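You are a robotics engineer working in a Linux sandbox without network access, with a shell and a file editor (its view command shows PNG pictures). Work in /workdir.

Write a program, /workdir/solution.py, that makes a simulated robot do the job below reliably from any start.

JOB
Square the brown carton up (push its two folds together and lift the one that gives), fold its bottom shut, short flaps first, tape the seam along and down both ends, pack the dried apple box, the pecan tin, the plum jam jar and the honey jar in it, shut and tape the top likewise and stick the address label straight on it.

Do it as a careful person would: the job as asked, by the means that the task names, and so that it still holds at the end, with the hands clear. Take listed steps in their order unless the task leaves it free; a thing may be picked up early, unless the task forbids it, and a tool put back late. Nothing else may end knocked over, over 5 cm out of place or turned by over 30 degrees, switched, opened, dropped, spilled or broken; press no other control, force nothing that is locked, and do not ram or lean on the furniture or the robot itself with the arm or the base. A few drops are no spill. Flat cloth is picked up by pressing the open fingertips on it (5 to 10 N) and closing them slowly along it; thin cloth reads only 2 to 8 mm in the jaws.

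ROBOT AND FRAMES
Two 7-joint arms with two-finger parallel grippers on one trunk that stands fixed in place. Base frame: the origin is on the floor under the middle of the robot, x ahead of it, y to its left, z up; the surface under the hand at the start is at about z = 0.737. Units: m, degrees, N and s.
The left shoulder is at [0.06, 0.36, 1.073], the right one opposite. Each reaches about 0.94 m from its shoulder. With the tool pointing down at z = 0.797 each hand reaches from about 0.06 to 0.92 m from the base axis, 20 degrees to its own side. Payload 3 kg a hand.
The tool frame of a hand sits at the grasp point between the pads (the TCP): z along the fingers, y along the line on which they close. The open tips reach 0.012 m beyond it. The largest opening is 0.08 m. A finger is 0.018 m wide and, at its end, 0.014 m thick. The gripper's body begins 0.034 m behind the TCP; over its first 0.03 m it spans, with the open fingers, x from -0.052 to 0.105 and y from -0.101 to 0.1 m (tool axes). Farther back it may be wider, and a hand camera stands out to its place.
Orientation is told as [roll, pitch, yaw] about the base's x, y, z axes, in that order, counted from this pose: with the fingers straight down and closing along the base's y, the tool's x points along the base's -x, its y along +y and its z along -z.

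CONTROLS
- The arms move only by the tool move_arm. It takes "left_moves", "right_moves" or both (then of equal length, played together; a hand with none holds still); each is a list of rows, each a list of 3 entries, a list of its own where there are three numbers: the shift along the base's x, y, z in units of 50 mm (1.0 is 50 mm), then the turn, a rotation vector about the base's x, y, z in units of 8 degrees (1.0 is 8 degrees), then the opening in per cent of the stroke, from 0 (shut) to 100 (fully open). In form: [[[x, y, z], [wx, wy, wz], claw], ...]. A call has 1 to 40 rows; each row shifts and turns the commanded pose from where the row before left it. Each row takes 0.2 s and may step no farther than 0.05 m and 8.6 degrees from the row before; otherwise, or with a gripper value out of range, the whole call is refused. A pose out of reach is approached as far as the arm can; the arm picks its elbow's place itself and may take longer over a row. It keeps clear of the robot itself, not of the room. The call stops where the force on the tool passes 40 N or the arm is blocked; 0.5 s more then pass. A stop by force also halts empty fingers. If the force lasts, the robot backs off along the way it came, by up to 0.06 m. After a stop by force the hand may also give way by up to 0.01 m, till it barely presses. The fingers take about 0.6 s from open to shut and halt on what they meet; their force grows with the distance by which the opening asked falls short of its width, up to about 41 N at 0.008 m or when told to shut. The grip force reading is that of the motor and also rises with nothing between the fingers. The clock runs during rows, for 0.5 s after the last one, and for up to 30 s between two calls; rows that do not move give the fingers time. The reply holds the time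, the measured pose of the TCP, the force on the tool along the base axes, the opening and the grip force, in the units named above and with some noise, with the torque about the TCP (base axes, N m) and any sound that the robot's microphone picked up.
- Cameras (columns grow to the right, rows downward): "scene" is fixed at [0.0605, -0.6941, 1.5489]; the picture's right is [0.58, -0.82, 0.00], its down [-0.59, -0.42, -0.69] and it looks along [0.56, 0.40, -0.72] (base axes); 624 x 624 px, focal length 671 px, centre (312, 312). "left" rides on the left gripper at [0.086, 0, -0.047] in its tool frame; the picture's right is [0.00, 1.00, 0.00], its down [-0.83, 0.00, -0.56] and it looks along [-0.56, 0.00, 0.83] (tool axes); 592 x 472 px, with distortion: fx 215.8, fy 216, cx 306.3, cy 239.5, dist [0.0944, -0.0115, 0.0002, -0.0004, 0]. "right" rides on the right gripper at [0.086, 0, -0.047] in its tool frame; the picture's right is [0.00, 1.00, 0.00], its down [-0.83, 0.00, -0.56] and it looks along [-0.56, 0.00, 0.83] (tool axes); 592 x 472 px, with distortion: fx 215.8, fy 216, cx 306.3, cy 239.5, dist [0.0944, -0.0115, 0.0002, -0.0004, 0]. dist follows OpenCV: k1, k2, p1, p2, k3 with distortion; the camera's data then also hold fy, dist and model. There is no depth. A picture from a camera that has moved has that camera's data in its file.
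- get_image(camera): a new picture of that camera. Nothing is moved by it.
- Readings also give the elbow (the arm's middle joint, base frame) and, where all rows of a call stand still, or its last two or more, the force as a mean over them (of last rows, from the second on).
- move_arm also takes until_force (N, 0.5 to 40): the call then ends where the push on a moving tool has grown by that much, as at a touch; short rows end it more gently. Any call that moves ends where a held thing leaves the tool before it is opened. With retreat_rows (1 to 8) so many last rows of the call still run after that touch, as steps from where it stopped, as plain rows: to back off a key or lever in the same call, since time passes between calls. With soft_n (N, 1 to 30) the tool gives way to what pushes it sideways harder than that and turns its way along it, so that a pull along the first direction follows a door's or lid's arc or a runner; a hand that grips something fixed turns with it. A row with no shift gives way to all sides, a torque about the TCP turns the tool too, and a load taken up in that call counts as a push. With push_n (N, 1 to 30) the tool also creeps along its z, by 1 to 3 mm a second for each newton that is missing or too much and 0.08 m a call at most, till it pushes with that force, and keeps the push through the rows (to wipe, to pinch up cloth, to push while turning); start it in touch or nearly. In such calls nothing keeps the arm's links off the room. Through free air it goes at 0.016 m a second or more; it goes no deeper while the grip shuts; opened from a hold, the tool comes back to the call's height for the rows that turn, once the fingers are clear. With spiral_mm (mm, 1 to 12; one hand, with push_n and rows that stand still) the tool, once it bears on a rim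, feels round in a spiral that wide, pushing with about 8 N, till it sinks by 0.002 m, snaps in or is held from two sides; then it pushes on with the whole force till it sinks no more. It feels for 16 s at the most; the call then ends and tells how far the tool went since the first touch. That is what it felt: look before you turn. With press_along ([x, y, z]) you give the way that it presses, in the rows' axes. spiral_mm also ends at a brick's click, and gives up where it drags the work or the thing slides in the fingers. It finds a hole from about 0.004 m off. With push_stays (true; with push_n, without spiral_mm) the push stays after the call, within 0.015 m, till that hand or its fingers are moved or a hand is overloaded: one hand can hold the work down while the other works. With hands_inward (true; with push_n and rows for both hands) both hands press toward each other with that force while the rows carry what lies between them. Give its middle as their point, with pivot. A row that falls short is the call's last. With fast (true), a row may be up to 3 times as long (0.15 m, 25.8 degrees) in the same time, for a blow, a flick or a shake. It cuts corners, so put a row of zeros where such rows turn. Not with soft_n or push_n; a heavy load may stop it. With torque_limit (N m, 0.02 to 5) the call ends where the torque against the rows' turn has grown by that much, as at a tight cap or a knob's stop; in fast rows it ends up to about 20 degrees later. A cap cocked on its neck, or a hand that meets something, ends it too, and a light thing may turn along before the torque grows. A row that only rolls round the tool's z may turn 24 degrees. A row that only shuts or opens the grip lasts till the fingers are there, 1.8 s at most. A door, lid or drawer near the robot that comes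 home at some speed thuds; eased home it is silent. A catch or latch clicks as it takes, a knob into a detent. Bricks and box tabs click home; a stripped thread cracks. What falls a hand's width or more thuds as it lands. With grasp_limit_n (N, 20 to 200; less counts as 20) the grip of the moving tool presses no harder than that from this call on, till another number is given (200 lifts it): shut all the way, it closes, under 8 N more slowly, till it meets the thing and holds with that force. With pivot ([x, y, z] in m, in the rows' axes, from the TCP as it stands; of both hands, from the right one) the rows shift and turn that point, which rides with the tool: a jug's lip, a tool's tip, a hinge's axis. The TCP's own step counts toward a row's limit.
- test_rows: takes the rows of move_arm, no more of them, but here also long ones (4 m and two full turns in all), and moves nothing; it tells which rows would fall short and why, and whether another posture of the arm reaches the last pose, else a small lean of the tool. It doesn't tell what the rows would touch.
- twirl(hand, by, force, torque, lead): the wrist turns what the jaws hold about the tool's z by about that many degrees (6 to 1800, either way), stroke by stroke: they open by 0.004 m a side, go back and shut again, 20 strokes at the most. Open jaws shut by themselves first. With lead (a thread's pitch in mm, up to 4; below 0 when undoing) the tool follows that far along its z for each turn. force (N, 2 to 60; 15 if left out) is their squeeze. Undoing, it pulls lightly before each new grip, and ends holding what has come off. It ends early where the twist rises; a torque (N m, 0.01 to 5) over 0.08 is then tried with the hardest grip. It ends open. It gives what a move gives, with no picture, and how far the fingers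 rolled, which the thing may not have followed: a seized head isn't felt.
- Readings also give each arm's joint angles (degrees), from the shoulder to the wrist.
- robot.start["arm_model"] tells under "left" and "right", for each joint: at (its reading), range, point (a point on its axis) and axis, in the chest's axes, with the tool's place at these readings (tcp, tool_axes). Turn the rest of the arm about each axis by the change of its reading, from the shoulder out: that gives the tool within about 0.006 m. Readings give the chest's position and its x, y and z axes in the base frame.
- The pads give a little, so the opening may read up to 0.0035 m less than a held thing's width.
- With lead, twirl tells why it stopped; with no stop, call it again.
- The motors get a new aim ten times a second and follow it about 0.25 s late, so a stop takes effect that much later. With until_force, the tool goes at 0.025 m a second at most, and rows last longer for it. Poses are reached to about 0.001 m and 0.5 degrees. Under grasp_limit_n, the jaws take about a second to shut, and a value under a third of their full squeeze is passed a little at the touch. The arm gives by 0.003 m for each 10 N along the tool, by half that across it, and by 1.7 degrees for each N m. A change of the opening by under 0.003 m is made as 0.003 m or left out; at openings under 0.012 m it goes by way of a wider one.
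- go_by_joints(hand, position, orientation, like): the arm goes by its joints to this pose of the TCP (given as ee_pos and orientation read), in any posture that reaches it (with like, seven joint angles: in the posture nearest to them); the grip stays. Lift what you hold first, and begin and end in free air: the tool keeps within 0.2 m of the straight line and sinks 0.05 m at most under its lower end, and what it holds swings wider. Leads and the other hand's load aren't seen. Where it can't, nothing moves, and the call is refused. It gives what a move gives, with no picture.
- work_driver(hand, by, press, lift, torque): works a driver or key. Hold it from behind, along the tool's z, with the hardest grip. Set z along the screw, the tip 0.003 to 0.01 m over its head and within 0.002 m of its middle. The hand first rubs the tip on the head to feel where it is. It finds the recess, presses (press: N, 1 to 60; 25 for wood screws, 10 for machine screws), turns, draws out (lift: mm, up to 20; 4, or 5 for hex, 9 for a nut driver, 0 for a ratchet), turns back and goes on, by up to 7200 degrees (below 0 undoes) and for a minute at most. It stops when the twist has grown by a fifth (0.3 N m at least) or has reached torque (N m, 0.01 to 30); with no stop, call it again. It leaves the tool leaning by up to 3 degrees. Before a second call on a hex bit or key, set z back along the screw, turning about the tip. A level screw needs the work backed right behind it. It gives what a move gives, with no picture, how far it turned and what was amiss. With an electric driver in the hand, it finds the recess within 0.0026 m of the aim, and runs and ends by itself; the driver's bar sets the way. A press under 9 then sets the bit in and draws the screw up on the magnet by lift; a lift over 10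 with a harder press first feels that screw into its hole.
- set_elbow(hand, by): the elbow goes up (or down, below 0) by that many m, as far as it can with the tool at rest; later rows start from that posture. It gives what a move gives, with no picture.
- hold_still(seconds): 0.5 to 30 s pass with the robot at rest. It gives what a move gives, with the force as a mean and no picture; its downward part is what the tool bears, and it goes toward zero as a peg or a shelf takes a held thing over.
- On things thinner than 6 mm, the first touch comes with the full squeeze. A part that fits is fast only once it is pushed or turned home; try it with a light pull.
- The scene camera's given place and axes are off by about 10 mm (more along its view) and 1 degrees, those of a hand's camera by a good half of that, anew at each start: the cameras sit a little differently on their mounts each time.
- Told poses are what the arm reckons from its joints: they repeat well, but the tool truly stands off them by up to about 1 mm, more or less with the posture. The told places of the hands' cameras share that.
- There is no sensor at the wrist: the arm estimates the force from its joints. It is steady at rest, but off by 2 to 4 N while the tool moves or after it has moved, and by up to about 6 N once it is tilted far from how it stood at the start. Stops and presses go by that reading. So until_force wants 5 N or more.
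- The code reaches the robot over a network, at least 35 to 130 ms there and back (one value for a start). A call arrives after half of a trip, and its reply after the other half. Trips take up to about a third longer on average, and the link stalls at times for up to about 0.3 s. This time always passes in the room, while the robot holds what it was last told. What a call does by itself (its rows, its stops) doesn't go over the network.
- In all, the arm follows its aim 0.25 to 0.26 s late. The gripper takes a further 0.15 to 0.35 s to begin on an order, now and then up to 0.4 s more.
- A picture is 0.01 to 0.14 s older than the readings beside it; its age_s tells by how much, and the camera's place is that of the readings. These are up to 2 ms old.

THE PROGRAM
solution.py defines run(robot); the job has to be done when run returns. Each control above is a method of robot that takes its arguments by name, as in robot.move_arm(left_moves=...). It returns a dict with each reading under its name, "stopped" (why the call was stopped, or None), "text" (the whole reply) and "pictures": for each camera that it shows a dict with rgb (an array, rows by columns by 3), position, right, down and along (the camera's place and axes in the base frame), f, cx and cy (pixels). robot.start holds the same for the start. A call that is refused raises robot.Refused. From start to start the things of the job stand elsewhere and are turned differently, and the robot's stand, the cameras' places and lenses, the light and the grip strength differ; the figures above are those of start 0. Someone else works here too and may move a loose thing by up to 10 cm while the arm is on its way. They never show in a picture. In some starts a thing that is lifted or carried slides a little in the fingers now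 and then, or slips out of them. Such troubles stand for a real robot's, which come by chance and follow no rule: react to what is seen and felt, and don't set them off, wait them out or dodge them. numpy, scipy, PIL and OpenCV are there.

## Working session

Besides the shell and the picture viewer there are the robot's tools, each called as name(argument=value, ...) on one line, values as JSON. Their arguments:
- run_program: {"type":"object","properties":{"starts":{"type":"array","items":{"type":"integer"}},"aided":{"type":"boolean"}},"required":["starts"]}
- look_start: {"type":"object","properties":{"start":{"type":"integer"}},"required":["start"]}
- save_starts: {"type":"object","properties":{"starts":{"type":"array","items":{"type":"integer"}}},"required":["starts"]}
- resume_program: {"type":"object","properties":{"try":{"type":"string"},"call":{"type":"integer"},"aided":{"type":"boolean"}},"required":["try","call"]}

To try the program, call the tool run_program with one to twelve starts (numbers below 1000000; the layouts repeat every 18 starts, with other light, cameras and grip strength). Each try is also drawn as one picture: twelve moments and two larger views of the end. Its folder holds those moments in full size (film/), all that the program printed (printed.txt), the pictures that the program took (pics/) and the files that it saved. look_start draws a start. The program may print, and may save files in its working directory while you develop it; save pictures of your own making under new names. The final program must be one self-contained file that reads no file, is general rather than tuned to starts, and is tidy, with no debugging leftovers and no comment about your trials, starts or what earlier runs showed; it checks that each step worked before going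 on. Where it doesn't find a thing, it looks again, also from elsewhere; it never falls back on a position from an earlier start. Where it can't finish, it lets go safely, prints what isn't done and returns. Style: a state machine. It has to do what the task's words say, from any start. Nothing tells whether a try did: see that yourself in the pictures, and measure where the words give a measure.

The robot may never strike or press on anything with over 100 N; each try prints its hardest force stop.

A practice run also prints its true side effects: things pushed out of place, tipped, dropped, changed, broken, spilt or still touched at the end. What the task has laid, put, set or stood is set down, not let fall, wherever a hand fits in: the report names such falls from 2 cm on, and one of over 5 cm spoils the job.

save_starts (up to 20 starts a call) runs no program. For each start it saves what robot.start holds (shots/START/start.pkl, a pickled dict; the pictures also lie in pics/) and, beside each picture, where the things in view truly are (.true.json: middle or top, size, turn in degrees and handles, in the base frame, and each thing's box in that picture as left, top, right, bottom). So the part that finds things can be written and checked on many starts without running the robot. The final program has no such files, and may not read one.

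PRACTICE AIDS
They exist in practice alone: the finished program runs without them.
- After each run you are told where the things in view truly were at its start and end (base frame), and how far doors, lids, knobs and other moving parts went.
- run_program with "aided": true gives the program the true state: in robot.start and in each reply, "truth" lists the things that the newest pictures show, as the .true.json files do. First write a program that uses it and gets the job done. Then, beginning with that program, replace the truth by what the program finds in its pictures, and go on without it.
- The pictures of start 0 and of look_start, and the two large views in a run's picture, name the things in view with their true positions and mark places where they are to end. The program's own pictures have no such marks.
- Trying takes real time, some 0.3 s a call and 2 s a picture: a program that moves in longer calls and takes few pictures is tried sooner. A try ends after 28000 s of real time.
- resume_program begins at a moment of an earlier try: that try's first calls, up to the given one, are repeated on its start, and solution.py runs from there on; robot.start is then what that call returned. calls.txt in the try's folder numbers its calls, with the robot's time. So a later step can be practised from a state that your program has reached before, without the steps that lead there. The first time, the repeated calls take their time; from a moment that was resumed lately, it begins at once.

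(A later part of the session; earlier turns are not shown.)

```bash
cd /workdir && sed -n 1,345p src/i_job.py
```

```text
# --------------------------------------------------------------------------- the job

class Job(Worker):
    """A state machine: each state does one step, checks it and names the state that follows."""

    STEPS = {
        "survey": "find the things",
        "lay_out": "make room for the carton",
        "square": "square the carton up",
        "stand": "stand it bottom up",
        "fold_bottom_short": "fold the bottom's short flaps",
        "turn": "turn it for taping",
        "fold_bottom_long": "fold the bottom's long flaps",
        "tape_bottom": "tape the bottom",
        "flip": "turn it upright",
        "splay": "open it for packing",
        "pack": "pack the goods",
        "check_packed": "see that they are all in",
        "fold_top_short": "fold the top's short flaps",
        "fold_top_long": "fold the top's long flaps",
        "tape_top": "tape the top",
        "label": "lay the label on",
        "press_label": "press the label down",
    }
    MOST_VISITS = {"lay_out": 14, "square": 9, "pack": 20, "check_packed": 10}

    def __init__(self, robot):
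        super().__init__(robot)
        self.squaring, self.closing = squaring_sweep(), closing_sweep()
        self.spot = self.squared = self.gun_place = None
        self.shear, self.bends = 2, 0
        self.visits = dict.fromkeys(self.STEPS, 0)

    def run(self, state="survey"):
        while state != "done":
            self.visits[state] += 1
            try:
                if self.visits[state] > self.MOST_VISITS.get(state, 5):
                    return self.give_up(state)
                if self.held:
                    raise Trouble("a hand is not free")
                state = getattr(self, state)()
            except (Trouble, ValueError) as trouble:
                print(f"Trying to {self.STEPS[state]}: {trouble}")
                self.recover()
        self.park(*HANDS)
        print("The carton is packed, taped and labelled.")

    def recover(self):
        """Back both hands off, put down what they still hold and take them out of the way."""
        for action, hand in itertools.product((self.back_off, self.clear_away), HANDS):
            try:
                action(hand)
            except Trouble as trouble:
                print(f"Backing off: {trouble}")

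    def back_off(self, hand):
        place, axes = self.arms.pose(hand)
        if hand not in self.held and self.arms.claw[hand] == 0:
            self.arms.grip(hand, 40, grasp_limit_n=200)
        if place[2] < self.room.table + 0.25:
            self.arms.move({hand: [(place - 0.03 * axes[:, 2] + 0.01 * Z, axes)]}, 0.015)

    def clear_away(self, hand):
        if hand in self.held:
            self.arms.grip(hand, 0)
            if self.arms.opening(hand) > 0.015:
                self.put(hand, self.held[hand][1].pose)
            else:
                name, found, _ = self.release(hand)
                below = [*self.arms.pose(hand)[0][:2], found.yaw]
                self.room.things[name] = Found(found.shape, below, self.room.table, 0)
        self.park(hand)

    def give_up(self, state):
        self.recover()
        left = list(self.STEPS)[list(self.STEPS).index(state):]
        print("Not done: " + "; ".join(self.STEPS[step] for step in left))

    # ---- getting ready

    def survey(self):
        """Find the flat carton, calibrate the cameras on it, feel the table's height and map the things."""
        views = self.overview()
        probes = [(np.vstack([frame(0.37, 0.235, 0.01, 3), frame(0.2, 0.1, 0.01, 2)]), "card", 0.5),
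                  (frame(0.45, 0.315, 0, 3), "not card", 0.5)]
        poses = grid(span(0.62, 0.26, 0.02), span(-0.25, 0.4, 0.02), span(-90, 48, 6))
        flat = lying_carton(2)
        pose, _ = fit(views, lambda x: placed(flat, x, USUAL_TABLE), search(views, probes, poses, USUAL_TABLE)[0],
                      (0.02, 0.02, 5), "card", reaches=(14, 8))
        middle = vec(min(pose[0], 0.62), pose[1], USUAL_TABLE)
        for angles in ((75, 25), (0, 38), (-75, 25)):
            views += self.look(middle, 0.43, right=angles)
        for aside, angles in ((0.05, (-100, 30)), (0.03, (-50, 40)), (0.15, (10, 25))):
            views += self.look(middle + Y * aside, 0.46, left=angles)
        self.map_room(views, pose, 0.01)
        self.feel_table()
        self.map_room(views, self.carton.pose, 0.0001)
        return "lay_out"

    def map_room(self, views, pose, table_slack):
        flat, left, right = lying_carton(2), *self.arms.cameras.values()

        def model(x):
            left.mount, right.mount = x[4:10], x[10:]
            return placed(flat, x, x[3])

        slack = [0.02, 0.02, 5, table_slack] + [0.005, 0.005, 0.01, 0.7, 0.7, 0.7] * 2
        best, edges = fit(views, model, [*pose, self.room.table, *np.zeros(12)], slack, "card", reaches=(12, 6, 3, 3))
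        model(best)
        if edges < 0.5:
            raise Trouble("the flat carton is not in view")
        self.room = Room(best[3], table_outline(views, best[3], best))
        self.note_carton(flat, best)
        self.locate(LEAFLET, views[2:6])
        self.gun_place = self.locate(GUN, views[1:5])
        for name in (LABEL, *GOODS):
            self.locate(name, [views[0], views[5], views[7]])

    def feel_table(self):
        room = self.room
        places = room.places(0.02, 0.05) + Z * (room.table + TIP)
        places = places[np.argsort(np.linalg.norm(places - self.carton.origin, axis=1))]
        pose = next(((place, DOWN) for place in places if self.fits("right", (place, DOWN), 0, None) > 0.02), None)
        if pose is None:
            raise Trouble("there is no free place on the table")
        self.park("left")
        self.travel({"right": raised(pose, 0.03)}, claw=0)
        self.arms.move({"right": [raised(pose, 0.01)]}, 0.01)
        if not self.arms.move({"right": [raised(pose, -0.015)]}, 0.0015, until_force=8):
            raise Trouble("the table is not where it seemed to be")
        self.arms.press("right", 10)
        room.table = self.arms.pose("right")[0][2] - TIP
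        self.lift("right", 0.08)

    def best_spot(self, sweep, spots, cost):
        spare, in_way = self.room.margins(sweep, spots)
        return spots[np.argmax(20 * np.minimum(spare, 0.022) - 0.03 * in_way - cost)]

    def cut_off(self, name):
        """Whether the carton on the work spot would keep both hands from a thing that one can take now."""
        carton, found = self.carton, self.room.things[name]
        self.note_carton(upright(-52, 0, 0, 0), self.spot)
        later = any(self.grasps(name, found, hand) for hand in HANDS)
        self.room.things[CARTON] = carton
        return not later and any(self.grasps(name, found, hand, room=-0.003) for hand in HANDS)

    def make_room(self, *uses):
        """Move the goods out of the room that sweeps need at their spots, and from where they would be cut off."""
        room = self.room
        uses += (hand_points(GUN_GRASP), [room.things[GUN].pose]),
        self.reserved = np.vstack([placed([points], spot, room.table)[0] for points, spots in uses for spot in spots])
        for _ in range(6):
            middle = np.mean([room.things[name].origin for name in (LABEL, *GOODS) if name in room.things], 0)
            views = self.look(middle, 0.42, left=(-30, 12))
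            gaps = {name: distance(self.reserved, self.locate(name, views).blocks[0]).min() for name in GOODS}
            if not any([self.shift_good(name) for name in reversed(GOODS) if gaps[name] < 0.006 or self.cut_off(name)]):
                break
        if min(gaps.values()) < 0:
            raise Trouble("the goods cannot be moved out of the way")

    def lay_out(self):
        """Choose where to work, clear that room and slide the flat carton there."""
        self.see_carton(lambda: lying_carton(2), [()], ())
        here = self.carton.pose
        spots = grid(span(0.58, 0.16, 0.01), span(-0.22, 0.26, 0.01), range(-20, 36, 5))
        self.spot = self.best_spot(self.closing, spots, 0.002 * np.abs(spots[:, 2] - 5))
        spots = grid(span(here[0], 0.14, 0.02), span(here[1], 0.16, 0.02), span(here[2], 35, 5))
        good_enough = self.room.margins(self.squaring, here[None])[0][0] > 0.012 - 0.003 * self.visits["lay_out"]
        there = here if good_enough else self.best_spot(
            self.squaring, spots, np.linalg.norm((spots - here) * (1, 1, 0.004), axis=1))
        self.squared = Frame(there, 0).moved(SQUARED_AT).pose
        self.make_room((solid_points(lying_carton(2)), np.linspace(here, there, 5)[1:]), (self.squaring.points, [there]),
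                       (solid_points([block(0.25, 0.18, 0)]), np.linspace(self.squared, self.spot, 9)),
                       (self.closing.points, [self.spot]))
        if norm(there - here) == 0:
            return "square"
        self.park("left")
        self.slide("right", self.carton, (vec(-0.015, 0, 0.027), tool(-Z, -Y)), there, 12, 100)
        self.note_carton(lying_carton(2), there)
        return "lay_out"

    # ---- squaring

    def square(self):
        """Open the flat tube, then bend it past square, so that it springs back to square."""
        self.shear, = self.see_carton(lying_carton, [(shear,) for shear in (self.shear, 2, 20, 45, 70, 90)], [6])
        if self.shear > 88.5 - self.bends:
            return "stand"
        if self.shear < 6 and norm((self.carton.moved(SQUARED_AT).pose - self.squared)[:2]) > 0.025:
            return "lay_out"
        flat = self.carton.moved(WIDTH / 2 * (1 - cos(self.shear)))
        if self.shear < 70:
            shift = np.clip(flat.local(self.squared)[0] - SQUARED_AT + SQUARE_SHIFT, 0.01, SQUARE_SHIFT)
            self.open_tube(flat, shift)
            self.bend_tube(flat, shift, stopped=True)
        else:
            shift = 0.007
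            self.park("left")
            self.travel({"right": raised(flat(fold_lift(self.shear - 3, 0, 35, shift))[0], 0.03)}, claw=50)
            self.arms.move({"right": flat(fold_lift(self.shear, 0, 35, shift))}, 0.01)
            self.bend_tube(flat, shift, stopped=False)
        self.shear = 90
        return "square"

    def bend_tube(self, flat, shift, stopped):
        """Lead the upper right fold over to the left, pressing the tube on the table.

        Where the left hand stops the tube from sliding, it moves up the wall to stay there until past square.
        """
        def lead(shear, gap=0.002):
            paths = {"right": flat(raised(fold_lift(shear, 0.001, 35, shift), -depth))}
            if stopped and shear < 115:
                paths["left"] = flat(fold_stop(46, shift - gap, shear, 0.06))
            arms.move(paths, 0.01, touching=True)

        arms = self.arms
        depth = arms.press("right", 22 if stopped else 16)
        if stopped:
            arms.move({"left": flat(*(fold_stop(lean, shift - 0.011, self.shear, rise)
                                      for lean, rise in ((23, 0), (25, 0.025), (46, 0.06))))}, 0.01)
        for shear in (85, 95) if stopped else (95,):
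            lead(shear)
            depth += arms.press("right", 22)
        lead(112, 0.04)
        self.note_carton(lying_carton(90), flat.moved(SQUARED_AT + shift - SQUARE_SHIFT).pose)
        self.park("left")
        arms.move({"right": flat(raised(fold_lift(125, 0.001, 35, shift), -0.026))}, 0.01)
        arms.press("right", 12)
        self.bends += 1
        arms.wait(6)
        arms.move({"right": flat(*(fold_lift(shear, -0.003, 35, shift) for shear in range(125, 74, -10)))}, 0.012,
                  touching=True)
        self.lift("right", 0.05)

    def open_tube(self, flat, shift):
        """Push the two folds together and lift the one that gives."""
        def fold(*stages, step):
            self.arms.move({"right": flat(*(fold_lift(*stage) for stage in stages))}, step)

        def stop(share):
            return fold_stop(np.interp(self.shear, (30, 40, 60, 77), (3, 5, 16, 23)), share * shift, self.shear)

        first = fold_lift(2, -0.015, 15)
        if self.shear > 6:
            first = fold_lift(self.shear, 0, np.clip(self.shear - 10, 15, 35), 0.02)
        goals = dict(zip(HANDS, flat(stop(0), first)))
        self.travel({hand: raised(goal, 0.06) for hand, goal in goals.items()}, claw=50)
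        self.arms.move({hand: [goal] for hand, goal in goals.items()}, 0.02)
        if self.shear <= 6:
            fold((2, 0.011, 15), step=0.003)
            fold((6, 0.013, 15), (10, 0.015, 15), step=0.005)
        elif self.shear < 30:
            fold((self.shear, 0.007, 15), step=0.005)
        if self.shear < 20:
            fold((20, 0.005, 15), step=0.01)
        rise = 0
        for shear, share in ((30, 0), (40, 0.375), (50, 0.75), (60, 1), (69, 1), (77, 1)):
            self.shear = max(shear, self.shear)
            poses = flat(stop(share), raised(fold_lift(self.shear, 0.001, min(35, self.shear - 8), share * shift), rise))
            self.arms.move({hand: [pose] for hand, pose in zip(HANDS, poses)}, 0.01)
            rise += max(0, self.arms.force("right")[2] - 16) / 4000

    def turn_in_clamp(self, clamp_pose, angle, lift, claw):
        """Clamp the carton between both hands, lift it, turn it about their line and set it down."""
        squeeze = {"push_n": 10, "hands_inward": True, "touching": True}
        self.reach_across(clamp_pose("left", 0))
        self.approach(claw=claw, **{hand: raised(clamp_pose(hand, 0, 0, 0.035), 0.06) for hand in HANDS})
        self.both(clamp_pose, [(0, 0.04, 0.012), (0, 0, 0.012)], step=0.02)
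        self.arms.raise_elbows(HANDS)
        self.both(clamp_pose, [(0,)], step=0.004)
        self.both(clamp_pose, [(0,)] * 8, **squeeze)
        turns = np.linspace(0, angle, angle // 8 + 2)
        with contextlib.suppress(FellShort):
            self.both(clamp_pose, [(0, 0.006), *((turned, lift) for turned in turns), (angle, 0.008)], step=0.025, **squeeze)
        self.both(clamp_pose, [(angle, 0.001)], step=0.003, **squeeze)
        self.both(clamp_pose, [(angle, 0.001, 0.02)], step=0.01)
        self.both(clamp_pose, [(angle, 0.05, 0.02), (angle, 0.07, 0.04)])

    def stand(self):
        def tube(standing, shear):
            return bottom_up(0, 0, 0, shear) if standing > 0.5 else lying_carton(shear)

        expected = int(self.carton.shape.size[2] > 0.2)
        if self.see_carton(tube, [(expected, 90), (1 - expected, 90)], (0.01, 3))[0] > 0.5:
            return "fold_bottom_short"
        self.turn_in_clamp(stand_clamp, 90, 0.014, 35)
        self.note_carton(bottom_up(0, 0, 0), self.carton.pose)
        return "stand"

    # ---- the bottom

    def fold_bottom_short(self):
        """Fold both short flaps well past level and hold them, so that they stay down."""
        self.see_carton(bottom_up, [(0, 0, 0, 90), (0, 0, 70, 90)], (2, 2, 2, 3))
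        self.approach(claw=100, **{hand: short_pair(hand, -10, 0.12) for hand in HANDS})
        self.both(short_pair, [(-12, 0.06)], step=0.02)
        self.both(short_pair, [(angle, 0.05) for angle in range(10, 116, 15)], step=0.015)
        self.both(short_pair, [(130, 0.045), (145, 0.042)], step=0.01)
        self.arms.wait(15)
        self.both(short_pair, [(125, 0.045), (100, 0.05), (70, 0.05), (10, 0.125)], step=0.02)
        return "turn"

    def turn(self):
        """Take a long flap and swing the carton to the work spot, with its seam pointing ahead."""
        self.see_carton(bottom_up, [(0, 0, 87, 90)], (2, 2, 2, 3))
        if norm((self.carton.pose - self.spot) * (1, 1, 0.002)) < 0.004 * self.visits["turn"]:
            return "fold_bottom_long"
        frames = [Frame(pose, self.room.table) for pose in np.linspace(self.carton.pose, self.spot, 20)]
        pinch = max((flap_pinch(-1, BOTTOM_HINGE, camera) for camera in (X, -X)),
                    key=lambda pose: min(ease("right", *f(pose)[0]) for f in frames))
        self.park("left")
        self.approach(right=raised(pinch, 0.05), claw=40)
        self.go(right=[pinch], step=0.02)
        self.arms.grip("right", 0, grasp_limit_n=200)
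        self.arms.move({"right": [f(pinch)[0] for f in frames]}, 0.02)
        self.arms.grip("right", 40)
        self.lift("right", 0.06)
        self.note_carton(bottom_up(0, 0, 87), self.spot)
        return "turn"

    def push_long_flaps(self, hinge, stages):
        self.both(long_push, [(hinge, *stage) for stage in stages], step=0.015)

    def fold_bottom_long(self):
        if self.visits["fold_bottom_long"] > 1:
            self.see_carton(bottom_up, [(0, 0, 87), (53, 53, 87)], (6, 6, 2))
        self.approach(claw=100, **{hand: long_push(hand, BOTTOM_HINGE, -25, 0.12) for hand in HANDS})
        for angle in (-10, 10, 20, 30, 40):
            self.push_long_flaps(BOTTOM_HINGE, [(angle, 0.07)])
        self.push_long_flaps(BOTTOM_HINGE, [(50, 0.055), (65, 0.04), (80, 0.04), (90, 0.04)])
        self.set_long_flaps(BOTTOM_HINGE, 0.04)
        return "tape_bottom"

    def set_long_flaps(self, hinge, radius):
        """Hold the long flaps shut for a while, so that they spring back less."""
        self.push_long_flaps(hinge, [(94, radius)])
        self.arms.wait(10)
        self.push_long_flaps(hinge, [(80, radius), (60, radius), (40, radius), (0, 0.08), (-25, 0.12)])

    def tape_bottom(self):
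        return self.tape(BOTTOM_HINGE + BOARD / 2, lambda right, left: bottom_up(right, left, 88),
                         "fold_bottom_long", "tape_bottom", "flip")
```

```bash
cd /workdir && sed -n 345,690p src/i_job.py
```

```text
    # ---- taping

    def tape(self, top, model, before, again, after):
        """Tape a seam unless it is taped; returns the state that follows."""
        guesses = [(53, 53), (90, 90)] if self.carton.shape.size[2] > top + 0.02 else [(90, 90), (53, 53)]
        flaps = min(self.see_carton(model, guesses, (6, 6)))
        if flaps < 35:
            return before
        taped, lost = flaps > 75 and self.tape_is_on(top), not self.room.things[GUN].trust
        gun = self.locate(GUN)
        if taped and not lost and norm((gun.pose - self.gun_place.pose)[:2]) + abs(wrap(gun.yaw - self.gun_place.yaw)) / 600 < 0.025:
            return after
        self.take(GUN, "right", lambda found: GUN_GRASP)
        moved_by_others = norm(self.held["right"][1].origin - gun.origin) > 0.03 and not lost
        if moved_by_others:
            self.gun_place = self.held["right"][1]
        if not taped:
            self.approach(right=gun_pose(0.16, top + 0.1, 100))
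            grasp = self.see_held_gun()
            try:
                self.lay_tape(top, grasp)
            finally:
                self.withdraw_gun(top)
            self.note_carton(model(90, 90), self.carton.pose)
            self.park("left")
        self.put("right", self.gun_place.pose)
        return again

    def see_held_gun(self):
        """The grasp as the left camera shows it: the gun may have slid or pivoted between the pads."""
        place, axes = self.arms.pose("right")
        _, found, _ = self.held["right"]

        def grasp(x):
            return GUN_GRASP[0] + vec(x[0], 0, x[1]), rot(Y, x[2]) @ GUN_GRASP[1]

        views = [self.look(place - 0.13 * axes[:, 0], 0.3, left=(self.carton.yaw - yaw, 70))[0] for yaw in (90, 50)]
        best, edges = fit(views, lambda x: [in_tool(part, grasp(x)) @ axes.T + place for part in found.shape.solid],
                          np.zeros(3), (0.01, 0.003, 2), "orange red", "not orange red", (20, 10, 5, 3))
        log('   held gun', best * (1000, 1000, 1), '%.2f' % edges, 'true', held_truth(place, axes))  #DEV
        self.held["right"] = GUN, found, grasp(best)
        if edges < 0.25 or norm(best / (0.02, 0.01, 6)) > 1:
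            raise Trouble("the tape gun has slid in the fingers")
        return self.held["right"][2]

    def lay_tape(self, top, grasp):
        """Up the far end, along the seam and down the near end, then tilt the gun to cut."""
        arms, carton, end = self.arms, self.carton, HALF_LENGTH

        def roll(stages, step):
            self.go(right=[rolling(x, top + z, facing, slope, grasp) for x, z, facing, slope in stages],
                    step=step, touching=True)
            log('      roller', self.roller() * 1000 - Z * top * 1000, rotvec(arms.pose("right")[1] @ arms.aim["right"][1].T) * 10)  #DEV
            if arms.opening("right") > 0.026:
                raise Trouble("the tape gun has caught on the carton")

        def hold(pose_of, force):
            self.approach(left=pose_of(top, 0.07), claw=100)
            self.go(left=[pose_of(top, 0)], step=0.01)
            arms.press("left", force)

        def meet_wall(z, facing, slope):
            """Close in on an end until the wrist gives; returns where its wall is."""
            free = arms.pose("right")[1]
            for x in cos(facing) * (end + np.arange(0.009, -0.012, -0.0025)):
                roll([(x, z, facing, slope)], 0.004)
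                if abs(rotvec(arms.pose("right")[1] @ free.T) @ carton.axes[:, 1]) > 0.55:
                    return self.roller()[0] - cos(facing) * (ROLLER_RADIUS + 0.0012)
            raise Trouble("the roller did not meet the carton's end")

        hold(seam_hold, 25)
        self.go(right=[gun_pose(0.155, top + z, 105, grasp) for z in (0.02, -0.046)], step=0.02)
        roll([(end + 0.018, -0.046, 0, 105)], 0.004)
        far = meet_wall(-0.046, 0, 105)
        roll([(far, 0, 0, 105)], 0.01)
        roll([(far, 0, 20, 90), (far, 0.001, 50, 78), (far, 0.003, 70, 75), (far - 0.005, 0.005, 90, 75)], 0.012)
        if not self.go(right=[gun_pose(far - 0.005, top, 75, grasp)], step=0.001, until_force=7):
            raise Trouble("the roller did not meet the flaps")
        higher = self.roller()[2] + 0.001 - ROLLER_RADIUS - top
        log('   far %.1f higher %.1f' % (far * 1000, higher * 1000))  #DEV
        grasp[0][0] -= 0.7 * higher
        roll([(0.11, 0, 90, 75), (0.08, 0, 90, 85), (0.05, 0, 90, 95), (0.02, 0, 90, 100)], 0.008)
        self.go(left=[seam_hold(top, 0.035)], step=0.02)
        self.go(left=[(vec(-0.05, 0.15, top + 0.07), seam_hold(top, 0)[1])])
        hold(edge_hold, 20)
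        roll([(x, 0, 90, slope) for x, slope in np.linspace((0.02, 100), (-0.1, 40), 11)], 0.025)
        roll([(-end + 0.005, 0, 90, 40), (-end - 0.004, 0.005, 120, 40), (-end - 0.01, 0.002, 150, 38),
              (-end - 0.013, -0.012, 180, 35)], 0.008)
        near = meet_wall(-0.012, 180, 35)
        log('   near %.1f' % (near * 1000))  #DEV
        roll([(near, -0.043, 180, 33)], 0.008)
        arms.heard = ""
        for slope in range(39, 58, 3):
            roll([(near, -0.043, 180, slope)], 0.02)
            if "snap" in arms.heard:
                break

    def roller(self):
        """Where the held gun's roller is, in the carton's frame."""
        place, axes = self.arms.pose("right")
        return self.carton.local(place + axes @ in_tool(ROLLER, self.held["right"][2]))

    def withdraw_gun(self, top):
        """Take the gun off the carton, and only then the hand that holds the carton down."""
        (x, _, z), grasp = self.roller(), self.held["right"][2]
        clear = np.sign(x) * 0.155 if z < top + 0.005 else x
        place, axes = self.arms.pose("right")
        self.arms.move({"right": [(place + self.carton.axes @ vec(np.clip(clear - x, -0.012, 0.02), 0, 0.004), axes)]}, 0.015)
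        slopes = (55, 80) if x < 0 else (100, 100)
        self.go(right=[gun_pose(clear, max(z, top + rise), slope, grasp) for rise, slope in zip((0.02, 0.07), slopes)],
                step=0.015)
        self.lift("left", 0.08)

    def tape_is_on(self, top):
        """Whether tape stands out from the card on both flaps all along the seam, and down both ends."""
        carton, ends = self.carton, (-HALF_LENGTH, HALF_LENGTH)
        views = [self.look(carton.at(x, 0, top), 0.22, right=(carton.yaw + yaw, 35))[0] for x, yaw in zip(ends, (0, 170))]

        def contrast(view, points):
            beside = points + np.sign(points) * Y * 0.045
            hue = hues(cv2.blur(view.rgb, (3, 3)))
            on, off = (view.lookup(hue, view.project(carton.origin + p @ carton.axes.T)) for p in (points, beside))
            return np.linalg.norm(on - off, axis=1)

        seam = np.maximum(*(contrast(view, grid(span(0, 0.1, 0.02), (-0.011, 0.011), [top])) for view in views))
        tabs = [contrast(view, grid([x], (-0.008, 0.008), top - vec(0.022, 0.028, 0.034))) for view, x in zip(views, ends)]
        log('   tape', np.sort(seam)[:4] * 100, [np.sort(t)[[0, 3]] * 100 for t in tabs])  #DEV
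        return min(np.percentile(part, 15) for part in (seam, *tabs)) > 0.13

    def flip(self):
        """Turn the carton over, unless its dark inside shows already."""
        views = self.look_at_carton(BOTTOM_HINGE)
        self.see_carton(lambda: bottom_up(90, 90, 90), [()], (), views)
        top, = placed([grid(span(0, 0.1, 0.02), span(0, 0.06, 0.02), [BOTTOM_HINGE])], self.carton.pose, self.room.table)
        log('   dark', [view.lookup(view.mask("dark"), view.project(top)).mean() for view in views])  #DEV
        if np.mean([view.lookup(view.mask("dark"), view.project(top)) for view in views]) > 0.3:
            return "splay"
        self.make_room((self.closing.points, [self.carton.pose]))
        self.see_carton(lambda: bottom_up(90, 90, 90), [()], ())
        self.turn_in_clamp(flip_clamp, 180, 0.05, 60)
        return "flip"

    # ---- packing

    def see_open_carton(self):
        return self.see_carton(upright, [(-52, 0, 0, 0), OPEN], (8, 4, 3, 3))

    def splay(self):
        """Bend the right flap out of the hand's way while the left hand steadies the carton."""
        self.see_carton(upright, [OPEN, (-52, 0, 0, 0)], (4, 4, 3, 3))
        self.approach(left=flap_brace(0, 0.05), claw=40)
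        self.go(left=[flap_brace(0)], step=0.02)
        self.arms.grip("left", 0, grasp_limit_n=200)
        self.go(left=[flap_brace(4)])
        self.approach(right=splay_push(7, 0.125, 12), claw=100)
        self.go(right=[splay_push(14, 0.06, 12), splay_push(0, 0.06, 12), splay_push(-15, 0.06, 12)], step=0.02)
        self.go(right=[splay_push(angle, 0.06) for angle in (-30, -45, -60, -75, -85)], step=0.02)
        self.arms.wait(6)
        self.go(right=[splay_push(angle, 0.06) for angle in (-60, -40, -25)] + [splay_push(-25, 0.14)], step=0.02)
        self.go(left=[flap_brace(0)])
        self.arms.grip("left", 40)
        self.go(left=[flap_brace(0, 0.06)])
        self.packing = True
        self.reserved, = placed([grid(span(0, 0.14, 0.02), span(0, 0.1, 0.02), [0.01])], self.carton.pose, self.room.table)
        self.note_carton(upright(-52, 0, 0, 0), self.carton.pose)
        return "pack" if self.see_open_carton()[0] < -35 else "splay"

    def pack(self):
        """Pack the next of the goods. One that has slipped into the carton is taken out again if it can be."""
        name = GOODS[len(self.packed)]

        def choose(found):
            for grasp in self.grasps(name, found, "right", packing=True, room=0):
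                return grasp
            raise Trouble(f"the right hand cannot take the {name} where it is")

        found = self.locate(name)
        if self.is_inside(found) or not self.grasps(name, found, "right", packing=True):
            if self.shift_good(name, for_packing=True):
                return "pack"
            if self.is_inside(found):
                return "check_packed"
            raise Trouble(f"no hand can take the {name}")
        self.see_open_carton()
        self.park("left")
        grasp = self.take(name, "right", choose)
        if name in JAR_LEAN:
            self.pack_jar(1 if name == JAM else -1, JAR_LEAN[name], grasp[0][2])
        else:
            self.pack_box(-1 if name == APPLES else 1, grasp[0][2])
        return "check_packed"

    def check_packed(self):
        name = GOODS[len(self.packed)]
        found = self.match(name, self.look(self.carton.origin, 0.3, right=(self.carton.yaw - 90, 5)), self.carton.origin)
        if found.trust > 0.45 and self.is_inside(found):
            self.room.things[name] = found
            self.packed.append(name)
        self.packing = len(self.packed) < len(GOODS)
        return "pack" if self.packing else "fold_top_short"

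    def is_inside(self, found):
        return distance(self.carton.local(found.origin), block(LENGTH, WIDTH, 1, z=-0.5)) < 0

    def pack_box(self, end, height):
        """Set the box down as near its end of the carton as the hand gets, then push it the rest."""
        along, lean, push_lean = (0.019, 0, 8) if end > 0 else (0.026, 12, 0)
        floor = height + 0.01
        self.approach(right=box_slot(end, along - 0.016, 0.245, lean))
        self.go(right=[box_slot(end, along - 0.016, floor + 0.05, lean)], step=0.03)
        self.go(right=[box_slot(end, along + x, floor + z, lean) for x, z in ((-0.016, 0.015), (0, 0.008), (0, 0))],
                step=0.015)
        self.release("right", 85)
        behind = by_tips(*box_slot(end, along + TIP * sin(lean) - 0.045, 0.024, push_lean))
        self.go(right=[box_slot(end, along - 0.008, floor + 0.035, lean)], step=0.015)
        self.go(right=[raised(behind, height + 0.003)], claw=0)
        self.arms.grip("right", 0)
        self.go(right=[behind, box_slot(end, 0.008, 0.036, push_lean / 3)], step=0.008)
        for claw in (50, 100):
            self.arms.grip("right", claw)
        self.go(right=[box_slot(end, 0.013, 0.036)])
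        self.go(right=[box_slot(end, 0, 0.045), box_slot(end, 0, 0.23)], claw=90)

    def pack_jar(self, side, lean, height):
        self.approach(right=jar_slot(side, lean, 0.265))
        self.go(right=[jar_slot(side, lean, height + 0.065)], step=0.03)
        self.go(right=[jar_slot(side, lean, height + 0.015)], step=0.015)
        self.go(right=[jar_slot(side, lean, height + 0.005)], step=0.005)
        self.release("right", 85)
        self.go(right=[jar_slot(side, lean, 0.24)])

    # ---- the top

    def fold_top_short(self):
        for end, angles in ((-1, (-52, 0, 0, 0)), (1, (-52, 0, 0, 70))):
            self.see_carton(upright, [angles], (8, 4, 5, 5))
            self.park("left")
            self.approach(right=raised(short_push(end, -10, 0.085, 45), 0.06), claw=40)
            self.go(right=[short_push(end, -10, 0.085, 45)], step=0.03)
            for stage in ((10, 0.085, 45), (30, 0.085, 45), (45, 0.085, 45), (60, 0.07, 30), (75, 0.06, 10),
                          (90, 0.05), (110, 0.04), (128, 0.04)):
                self.go(right=[short_push(end, *stage)], step=0.012)
            self.arms.wait(6)
            self.go(right=[short_push(end, *stage) for stage in ((100, 0.04), (80, 0.04), (50, 0.06), (20, 0.14))],
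                    step=0.02)
        return "fold_top_long"

    def fold_top_long(self):
        """The right hand holds the short flaps down until the left flap lies over them, then folds its own."""
        def push(hand, *stages):
            self.go(**{hand: [long_push(hand, TOP_HINGE, *stage) for stage in stages]}, step=0.012)

        self.see_carton(upright, [(-52, 0, 70, 70)], (8, 4, 5, 5))
        ready = long_push("left", TOP_HINGE, -25, 0.08, 88)
        self.reach_across(ready)
        self.approach(left=ready, claw=100)
        self.approach(right=short_hold(0.11), claw=100)
        self.go(right=[short_hold(0.04)])
        self.go(right=[short_hold(-0.004)], step=0.01)
        for angle, radius in ((0, 0.078), (15, 0.078), (30, 0.076), (42, 0.07)):
            push("left", (angle, radius, 88))
        place, axes = short_hold(0)
        self.go(right=[(place + vec(0, -0.01, 0.03), axes), (place + vec(0, -0.15, 0.13), axes)])
        push("left", (60, 0.062, 75), (80, 0.055, 60), (90, 0.052))
        self.arms.press("left", 20)
        self.approach(right=raised(long_push("right", TOP_HINGE, -75, 0.105, 75), 0.06))
        push("right", (-75, 0.105, 75), (-65, 0.075, 75))
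        for pair in ((-45, -30), (-15, 0), (15, 30), (45, 60), (75, 90)):
            push("right", *((a, min(0.072, 0.09 - a * 0.00045), min(75, 110 - a * 0.6)) for a in pair))
        self.set_long_flaps(TOP_HINGE, 0.05)
        self.note_carton(upright(53, 53, 80, 80), self.carton.pose)
        return "tape_top"

    def tape_top(self):
        return self.tape(TOP_HINGE + BOARD / 2, lambda right, left: upright(right, left, 85, 85),
                         "fold_top_long", "tape_top", "label")

    # ---- the label

    def label(self):
        feeder = self.room.things[LABEL]
        hand, camera = max(itertools.product(HANDS, (Y, -Y)), key=lambda way: min(
            self.fits(way[0], feeder(label_pinch(-0.04, 0.01, way[1]))[0], 50, LABEL),
            ease(way[0], *feeder(label_pinch(0, 0.03, way[1]))[0]),
            ease(way[0], *self.carton(label_lay(-0.02, 0.1, 50, way[1]))[0]), 0.03))
        views = [self.look(feeder.at(-0.02, 0, FEEDER_HEIGHT), 0.24, **{hand: (feeder.yaw + yaw, 30)})[0]
                 for yaw in (35, -35)]
        feeder = self.locate(LABEL, views)

        def pinch(*stages, **options):
            self.arms.move({hand: feeder(*(label_pinch(*stage, camera) for stage in stages))}, **options)

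        self.travel({hand: feeder(label_pinch(-0.04, 0.08, camera))[0]}, claw=50)
        pinch((-0.03, 0.01))
        pinch((0, 0.01), step=0.01)
        pinch((0.003, 0.017), claw=0, step=0.001, grasp_limit_n=20)
        self.arms.wait(0.5)
        pinch((0, 0.04), (-0.03, 0.07), step=0.01)
        pinch((-0.08, 0.16), step=0.02)
        self.arms.move({hand: blend(hand, self.arms.pose(hand), self.carton(label_lay(-0.014, 0.13, 55, camera))[0])}, 0.03)
        self.go(**{hand: [label_lay(0.061 - np.sqrt(0.109 ** 2 - height ** 2), height, lean, camera)
                          for height, lean in ((0.09, 53), (0.07, 50), (0.05, 46), (0.035, 44))]}, step=0.01)
        place, axes = label_lay(-0.046, 0.026, 42, camera)
        self.go(**{hand: [(place, axes)]}, step=0.004)
        up = axes[:, 1] * np.sign(axes[2, 1])
        self.go(**{hand: [(place + up * 0.006, axes)]}, claw=15, step=0.002, grasp_limit_n=200)
        self.go(**{hand: [(place + up * 0.02, axes)]}, claw=50, step=0.005)
        self.go(**{hand: [(place + up * 0.02 - X * 0.035, axes)]}, step=0.004)
        self.go(**{hand: [(place + up * 0.02 + vec(-0.055, 0, 0.05), axes)]}, step=0.01)
        self.see_laid_label()
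        return "press_label"

    def see_laid_label(self):
        middle = self.carton.at(0, 0.04, TOP_HINGE + BOARD / 2)
        places = grid(span(middle[0], 0.08, 0.01), span(middle[1], 0.08, 0.01), [0])
        for yaw in (0, 70, -70):
            found = LAID_LABEL.find(self.look(middle, 0.24, right=(self.carton.yaw + yaw, 15)), middle[2], places)
            log('   label', self.carton.local(found.origin) * 1000, '%.1f trust %.2f' % (found.yaw - self.carton.yaw, found.trust), true_pose(LABEL) is not None and (found.pose - true_pose(LABEL)) * (1000, 1000, 1))  #DEV
            if found.trust > SURE:
                return found
        raise Trouble("the label is not on the carton")

    def press_label(self):
        label = self.see_laid_label()
        for along in (0, 0.023, 0.046, -0.023, -0.046):
            pose, = label((vec(along, 0, TIP + 0.003), DOWN))
            self.travel({"right": raised(pose, 0.022)}, claw=35)
            self.arms.move({"right": [pose]}, 0.012)
            self.arms.press("right", 10)
            self.lift("right", 0.03)
        self.see_laid_label()
        return "done"


def run(robot):
    Job(robot).run()
```

```bash
cd /workdir && cat src/e_poses.py src/f_plan.py
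```

```text
# --------------------------------------------------------------------------- tool poses
# A pose is (place, axes). These are given in the carton's frame: the origin is on the
# table under its middle and x runs along its seam (to the right while it lies, else ahead).

TIP, HALF_FINGER, FINGER_OUT = 0.012, 0.009, 0.047
HALF_LENGTH, HALF_WIDTH = LENGTH / 2 + BOARD, WIDTH / 2 + BOARD
TUBE = 0.271
BOTTOM_HINGE, TOP_HINGE = 0.187, 0.103
STOP_AT, SQUARE_SHIFT = -0.212, 0.08
SQUARED_AT = STOP_AT + SQUARE_SHIFT + LENGTH / 2
GUN_GRASP = (vec(-0.088, -0.027, 0.029), tool(-Z, -X))
ROLLER, ROLLER_RADIUS = vec(0.1055, -0.06, 0.029), 0.012


def raised(pose, height):
    return pose[0] + Z * height, pose[1]


def backed(pose, way):
    return pose[0] - pose[1][:, 2] * way, pose[1]


def by_tips(point, axes):
    return point - axes[:, 2] * TIP, axes


def fold_stop(lean, shift, shear=0, rise=0.0):
    """The left fingers as a stop at the fold that stays on the table, or some way up the wall that rises from it."""
    axes = tool(leaning(X, lean), -X)
    point = vec(STOP_AT + shift, 0, 0.0025 + 0.016 * sin(lean) + 0.002 * (shear > 10))
    if rise:
        point = vec(STOP_AT + shift, 0, BOARD) + rot(Y, -shear) @ vec(rise, 0, BOARD)
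    return by_tips(point + axes[:, 0] * HALF_FINGER, axes)


def fold_lift(shear, squeeze, lean, shift=0.0):
    """The right fingers against the fold that rises."""
    axes = tool(leaning(X, lean), X)
    fold = vec(STOP_AT + LENGTH + shift, 0, BOARD) + (WIDTH - squeeze) * vec(cos(shear), 0, sin(shear))
    proud = BOARD * max(sin(shear - lean), sin(lean))
    return fold + axes @ vec(HALF_FINGER + proud, 0, -0.003), axes


def clamp(hand, point, camera, half):
    """The pads against a wall from the side, pointing a little down where both can still touch."""
    inward, lean = -SIDE[hand] * Y, -12 * camera[2]
    axes = tool(inward * cos(lean) + camera * sin(lean), camera)
    return by_tips(point - inward * (half + HALF_FINGER * abs(sin(lean))), axes)


def stand_clamp(hand, turned, lift=0.0, gap=0.0):
    """The lying tube held by its short walls and turned until its near end is up."""
    spin = rot(Y, turned)
    middle = Z * (TUBE / 2 * sin(turned) + HALF_WIDTH * cos(turned) + lift)
    pose = clamp(hand, middle + spin @ vec(-0.01, 0, 0.058), spin @ -X, HALF_LENGTH + gap)
    return Frame((0, 0, 90), 0)(pose)[0]


def flip_clamp(hand, turned, lift=0.0, gap=0.0):
    """The carton held by its long walls and turned end over end."""
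    spin = rot(Y, turned)
    middle = Z * (HALF_LENGTH * sin(turned) + 0.094 * abs(cos(turned)) + lift)
    return clamp(hand, middle + spin @ (Z * 0.011), spin @ -Z, HALF_WIDTH + gap)


def short_pair(hand, angle, radius):
    """The inner finger of an open hand on a short flap of the bottom."""
    out = -SIDE[hand] * X
    axes = tool(leaning(-out, 5), -Y)
    point = out * (0.122 - radius * sin(angle) + 0.007 * np.clip(3 * cos(angle), -1, 1))
    point = point + vec(0, 0.026, BOTTOM_HINGE - 0.002 + radius * cos(angle))
    return by_tips(point + axes[:, 1] * np.sign(axes[:, 1] @ out) * FINGER_OUT, axes)


def flap_pinch(side, hinge, camera):
    return vec(0, side * 0.087, hinge + 0.074), tool(-Z, camera)


def long_push(hand, hinge, angle, radius, lean=55):
    """The fingertips on the outside of the long flap on the hand's own side."""
    out = SIDE[hand] * Y
    axes, face = tool(leaning(-out, lean), Z), out * cos(angle) + Z * sin(angle)
    point = out * (0.087 - radius * sin(angle)) + Z * (hinge + radius * cos(angle))
    return by_tips(point + face * (BOARD / 2 + HALF_FINGER * abs(face @ axes[:, 0])), axes)


def flap_brace(angle, rise=0.0):
    """The left hand round the top's left flap, which is bent out by that angle."""
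    bend = rot(X, -angle)
    return vec(0.025, 0.087, TOP_HINGE) + bend @ Z * (0.073 + rise), bend @ tool(leaning(X, 10), -X)


def splay_push(angle, radius, lean=5):
    """The right fingertips on the inside of the top's right flap."""
    axes, face = tool(leaning(Y, lean), -Y), Y * cos(angle) - Z * sin(angle)
    point = vec(0, radius * sin(angle) - WIDTH / 2, LONG_WALL + radius * cos(angle))
    return by_tips(point + face * HALF_FINGER * abs(face @ axes[:, 0]), axes)


def short_push(end, angle, radius, lean=0):
    """The right fingers on a short flap of the top: first as a ramp on its edge, then with their tips."""
    axes, face = tool(leaning(end * X, lean), -X), end * X * cos(angle) + Z * sin(angle)
    point = vec(end * (0.12 - radius * sin(angle)), -0.026, 0.095 + radius * cos(angle)) + face * BOARD
    out = -end * axes[:, 0]
    if angle <= lean:
        return point + out * HALF_FINGER, axes
    return point + out * 0.008 * np.clip(3 * (face @ out), -1, 1) - axes[:, 2] * 0.011, axes


def short_hold(gap):
    """One right finger on the tip of each short flap."""
    return by_tips(vec(0, -0.025, TOP_HINGE - BOARD + gap), tool(-Z, -Y))


def seam_hold(top, gap):
    """One left finger on each long flap."""
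    return vec(-0.05, 0, top + 0.016 + gap), rot(Z, -48) @ tool(leaning(X, 28), -X)


def edge_hold(top, gap):
    """The left fingers on the top, over its left wall."""
    return vec(0, 0.07, top + 0.014 + gap), tool(leaning(-Y, 55), Z)


def gun_pose(x, z, slope, grasp=GUN_GRASP):
    """The right hand with the roller over the seam at (x, z) and the handle rising at that slope."""
    ahead = vec(cos(slope), 0, -sin(slope))
    gun = np.array([ahead, np.cross(-Y, ahead), -Y]).T
    return vec(x, 0, z) + gun @ (grasp[0] - ROLLER), gun @ grasp[1]


def rolling(x, z, facing, slope, grasp=GUN_GRASP):
    """The roller on the point (x, z) of a face, aimed deep enough to press it with about 7 N."""
    lever = 0.196 * sin(facing + slope - 170)
    off = ROLLER_RADIUS - max(0.0038, 0.002 + 0.208 * lever ** 2)
    return gun_pose(x + off * cos(facing), z + off * sin(facing), slope, grasp)


def box_grasp(height, turn, lean=0, offset=0.006):
    camera = heading(turn)
    return Z * height - camera * offset, tool(leaning(-camera, lean), camera)


def box_slot(end, along, height, lean=0):
    """The right hand across the open carton, with its camera to the left."""
    return vec(end * along, -0.027, height), rot(Y, lean) @ tool(-Z, Y)


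def jar_slot(side, lean, height):
    return vec(0, side * (0.028 + 0.0008 * lean), height), tool(leaning(side * Y, lean), -side * Y)


def label_pinch(along, height, camera):
    """In the label's frame: the fingers over and under its free end."""
    return vec(along - 0.054, 0, FEEDER_HEIGHT + height), tool(leaning(X, 57), camera)


def label_lay(along, height, lean, camera):
    return vec(along, 0.043, TOP_HINGE + BOARD / 2 + height), tool(leaning(X, lean), camera)


# --------------------------------------------------------------------------- room and reach

SHOULDER = {hand: vec(0.06, 0.36 * SIDE[hand], 1.073) for hand in HANDS}
WRIST = 0.207
PALM = np.vstack([
    grid((-0.03, 0, 0.03), span(0, 0.1, 0.025), (-0.036, -0.07, -0.1)),
    grid((-0.052, 0.055, 0.08, 0.105), (-0.024, 0, 0.024), (-0.035, -0.07)),
    grid((-0.088, -0.06), (-0.03, 0, 0.03), (-0.11, -0.135, -0.16)),
    *(circle(0.046, z) for z in (-0.11, -0.15)),
    *(circle(0.06, z) for z in (-0.18, -0.22, -0.26)),
])


def hand_points(pose, claw=100):
    """Points on the hand and the wrist."""
    half = 0.0004 * claw
    fingers = [grid((-HALF_FINGER, HALF_FINGER), (-half - thick, -half, half, half + thick), [z])
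               for z, thick in ((TIP, 0.014), (-0.012, 0.018), (-0.03, 0.026))]
    return np.vstack([PALM, *fingers]) @ pose[1].T + pose[0]


def solid_points(solid):
    """Points along the edges of a solid."""
    points = []
    for part in solid:
        for ends in (np.roll(part, 1, 1), part[::-1]):
            for a, b in zip(part.reshape(-1, 3), ends.reshape(-1, 3)):
                points.append(np.linspace(a, b, 1 + int(norm(b - a) / 0.025), endpoint=False))
    return np.vstack(points)


def in_tool(points, grasp):
    return (points - grasp[0]) @ grasp[1]


def distance(points, part):
    """How far the points lie outside a block or a drum, at least; below 0 inside it."""
    edges = np.array([part[0, 1], part[0, -1], part[1, 0]]) - part[0, 0]
    size, offsets = np.linalg.norm(edges, axis=1), points - part.mean((0, 1))
    a, b, c = np.moveaxis(np.abs(offsets @ (edges.T / size)) - size / 2, -1, 0)
    if len(part[0]) > 4:
        a = b = np.linalg.norm(np.cross(offsets, unit(edges[2])), axis=-1) - norm(part[0, 0] - part[0].mean(0))
    return np.maximum(np.maximum(a, b), c)


def twist(axes):
    """How far the tool is turned about its fingers, apart from its lean."""
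    turn = axes @ DOWN
    return np.degrees(np.arctan2(turn[..., 1, 0] - turn[..., 0, 1], turn[..., 0, 0] + turn[..., 1, 1]))


def wrist_angle(hand, place, axes):
    """About what the last joint reads in this pose."""
    arm = place - SHOULDER[hand]
    ahead = np.degrees(np.arctan2(arm[..., 1], arm[..., 0]))
    aside = axes[..., 1, 2] * cos(ahead) - axes[..., 0, 2] * sin(ahead)
    return wrap(SIDE[hand] * (twist(axes) - ahead + 85 * aside) + 45) - 45


def reach(hand, place, axes):
    """By how much the arm could stretch farther."""
    arm = place - WRIST * axes[..., 2] - SHOULDER[hand]
    along = (arm * axes[..., 2]).sum(-1)
    return 0.71 - np.hypot(along, np.sqrt((arm ** 2).sum(-1) - along ** 2) - 0.088)


def ease(hand, place, axes):
    """How far the arm is from being stretched out, folded up or at the end of its last joint."""
    unfolded = np.linalg.norm(place - WRIST * axes[..., 2] - SHOULDER[hand], axis=-1) - 0.252
    turn_left = 164 - np.abs(wrist_angle(hand, place, axes) + 45)
    return np.minimum(np.minimum(reach(hand, place, axes), unfolded), 0.002 * turn_left)


def blend(hand, start, goal):
    """Poses on the way from start to goal, with the wrist turning the way that it can go."""
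    turn = SIDE[hand] * (wrist_angle(hand, *goal) - wrist_angle(hand, *start))
    turn += wrap(twist(goal[1]) - twist(start[1]) - turn)
    ends = [np.r_[place, rotvec(axes @ DOWN @ rot(Z, -twist(axes))), twist(start[1]) + extra]
            for (place, axes), extra in ((start, 0), (goal, turn))]
    count = 2 + int(max(norm(goal[0] - start[0]) / 0.038, norm((ends[1] - ends[0])[3:]) / 7))
    return [(v[:3], matrix(v[3:6]) @ rot(Z, v[6]) @ DOWN) for v in np.linspace(*ends, count)]


def within_reach(hand, pose, height):
    """The pose lifted to at least that height and drawn in as far as the arm needs."""
    place, axes = pose
    if place[2] >= height:
        return pose
    place = vec(place[0], place[1], height)
    while reach(hand, place, axes) < 0.012:
        place = place + 0.005 * unit((SHOULDER[hand] - place) * (1, 1, 0))
    return place, axes


def viewpoint(hand, target, away, yaw, tilt):
    """A pose from which the hand's camera looks at target, as near to that yaw and tilt as it can."""
    ahead = bearing(target - SHOULDER[hand])
    for share in np.linspace(0, 1, 11):
        level, slant = heading(yaw + share * wrap(ahead - yaw)), tilt + share * max(0, 55 - tilt)
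        along, down = leaning(level, slant), leaning(level, slant + 90)
        axes = np.array([np.cross(down, along), down, along]).T @ CAMERA_AXES.T
        place = target - along * away - axes @ CAMERA_AT
        if ease(hand, place, axes) > 0.02:
            break
    return place, axes


def elbow_room(left, right):
    """How far the left wrist stays from the right arm, with the hands in these poses."""
    wrist, arm = (place - WRIST * axes[..., 2] - SHOULDER["right"] for place, axes in (left, right))
    return np.cross(arm, wrist)[..., 2] / np.linalg.norm(arm[..., :2], axis=-1) - 0.135


def handle_room(right):
    """How far the end of the held tape gun's handle stays from the right shoulder."""
    place, axes = right
    return np.linalg.norm(place + 0.101 * axes[..., 0] - SHOULDER["right"], axis=-1) - 0.104


class Sweep:
    """The room that a stage of the work needs round the carton, and the poses that it must reach."""

    def __init__(self, poses, points, feet, gaps=()):
        self.poses, self.feet, self.gaps = poses, feet, gaps
        points = np.vstack([points] + [hand_points(pose) for hand in poses for pose in poses[hand]])
        points = points[np.argsort(points[:, 2])]
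        _, lowest = np.unique(np.round(points[:, :2] / 0.015), axis=0, return_index=True)
        self.points = points[lowest][points[lowest, 2] < 0.3]


def squaring_sweep():
    squared = Frame((SQUARED_AT, 0, 0), 0)
    poses = {"left": [fold_stop(3, 0), fold_stop(10, 0.06), fold_stop(23, 0.07), fold_stop(46, 0.04, 112, 0.06)],
             "right": [fold_lift(2, -0.015, 15), fold_lift(50, 0, 35, 0.06), fold_lift(135, 0, 35, SQUARE_SHIFT)]}
    for hand in HANDS:
        poses[hand] += squared(stand_clamp(hand, 0, 0, 0.012), stand_clamp(hand, 90, 0, 0.03),
                               short_pair(hand, -10, 0.12), short_pair(hand, 90, 0.05))
    tubes = [placed(lying_carton(shear), (SQUARED_AT + WIDTH / 2 * cos(shear), 0, 0), 0) for shear in (60, 135)]
    points = solid_points(lying_carton(2) + tubes[0] + tubes[1] + [drum(0.153, 0, SQUARED_AT)])
    feet = np.vstack([grid((-0.205, 0.12), (-0.05, 0.05), [0]), corners_of([block(0.25, 0.18, 0, SQUARED_AT)])])
    return Sweep(poses, points, feet)


def closing_sweep():
    poses = {hand: [] for hand in HANDS}
    points = [solid_points(resting(carton(90, (90,) * 4, (-85, 0, 0, 0))) + [block(0.31, 0.18, 0.1, z=0.05)])]
    for hinge in (BOTTOM_HINGE, TOP_HINGE):
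        poses["left"] += [seam_hold(hinge, 0.06), edge_hold(hinge, 0)]
        for stage in ((0.15, hinge - 0.05, 105), (0.15, hinge + 0.06, 100), (-0.136, hinge - 0.045, 33),
                      (-0.143, hinge, 35), (-0.155, hinge - 0.04, 45)):
            place, axes = gun_pose(*stage)
            poses["right"].append((place, axes))
            points.append(in_tool(solid_points(SHAPES[GUN][0].solid), GUN_GRASP) @ axes.T + place)
    for hand in HANDS:
        poses[hand] += [flip_clamp(hand, turned, 0, 0.012) for turned in (0, 180)]
        poses[hand] += [flip_clamp(hand, turned, 0.05) for turned in (45, 90, 135)]
        poses[hand] += [long_push(hand, BOTTOM_HINGE, 95, 0.04)]
    poses["left"] += [flap_brace(0, 0.04), long_push("left", TOP_HINGE, -25, 0.08, 88)]
    poses["right"] += [long_push("right", TOP_HINGE, -75, 0.1, 75), box_slot(1, 0.02, 0.24), box_slot(-1, 0.03, 0.03),
                       short_push(-1, -10, 0.085, 45), short_push(1, -10, 0.085, 45)]
    gaps = [(elbow_room, [seam_hold(0, 0), gun_pose(0.15, 0, 105)]), (handle_room, [gun_pose(-0.149, 0.155, 35)])]
    return Sweep(poses, np.vstack(points), corners_of([block(0.25, 0.18, 0)]), gaps)


class Room:
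    """The table and what stands on it."""

    def __init__(self, table, top):
        self.table, self.top, self.things = table, top, {}

    def places(self, step, border=0.0):
        """Places (x, y, 0) all over the part of the table that the arms may get to."""
        places = grid(span(0.62, 0.38, step), span(-0.2, 0.75, step), [0])
        return places[distance(places + Z * self.table, self.top) < -border]

    def clearance(self, points, names):
        """The least distance of a set of points (or of each of many) from the named things."""
        gaps = [distance(points, part).min(-1) for name in names for part in self.things[name].blocks]
        return np.min(gaps + [np.ones(points.shape[:-2])], axis=0)

    def others(self, *names):
        return [name for name in self.things if name not in names]

    def margins(self, sweep, spots):
        """For each spot: the room and reach to spare for the sweep, and how many goods are in its way."""
        origins, turns = spots * (1, 1, 0) + Z * self.table, np.array([rot(Z, yaw) for yaw in spots[:, 2]])
        spare = -distance(origins[:, None] + sweep.feet @ turns.swapaxes(1, 2), self.top).max(1)
        for hand, poses in sweep.poses.items():
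            for place, axes in poses:
                spare = np.minimum(spare, ease(hand, origins + turns @ place, turns @ axes))
        for gap, poses in sweep.gaps:
            spare = np.minimum(spare, gap(*((origins + turns @ place, turns @ axes) for place, axes in poses)))
        in_way = np.zeros(len(spots))
        for batch in np.array_split(np.flatnonzero(spare > min(0, spare.max()) - 0.02), 20):
            points = origins[batch, None] + sweep.points @ turns[batch].swapaxes(1, 2)
            spare[batch] = np.minimum(spare[batch], self.clearance(points, (GUN, LABEL, LEAFLET)))
            in_way[batch] = sum(self.clearance(points, [name]) < 0.01 for name in GOODS if name in self.things)
        return spare, in_way
```

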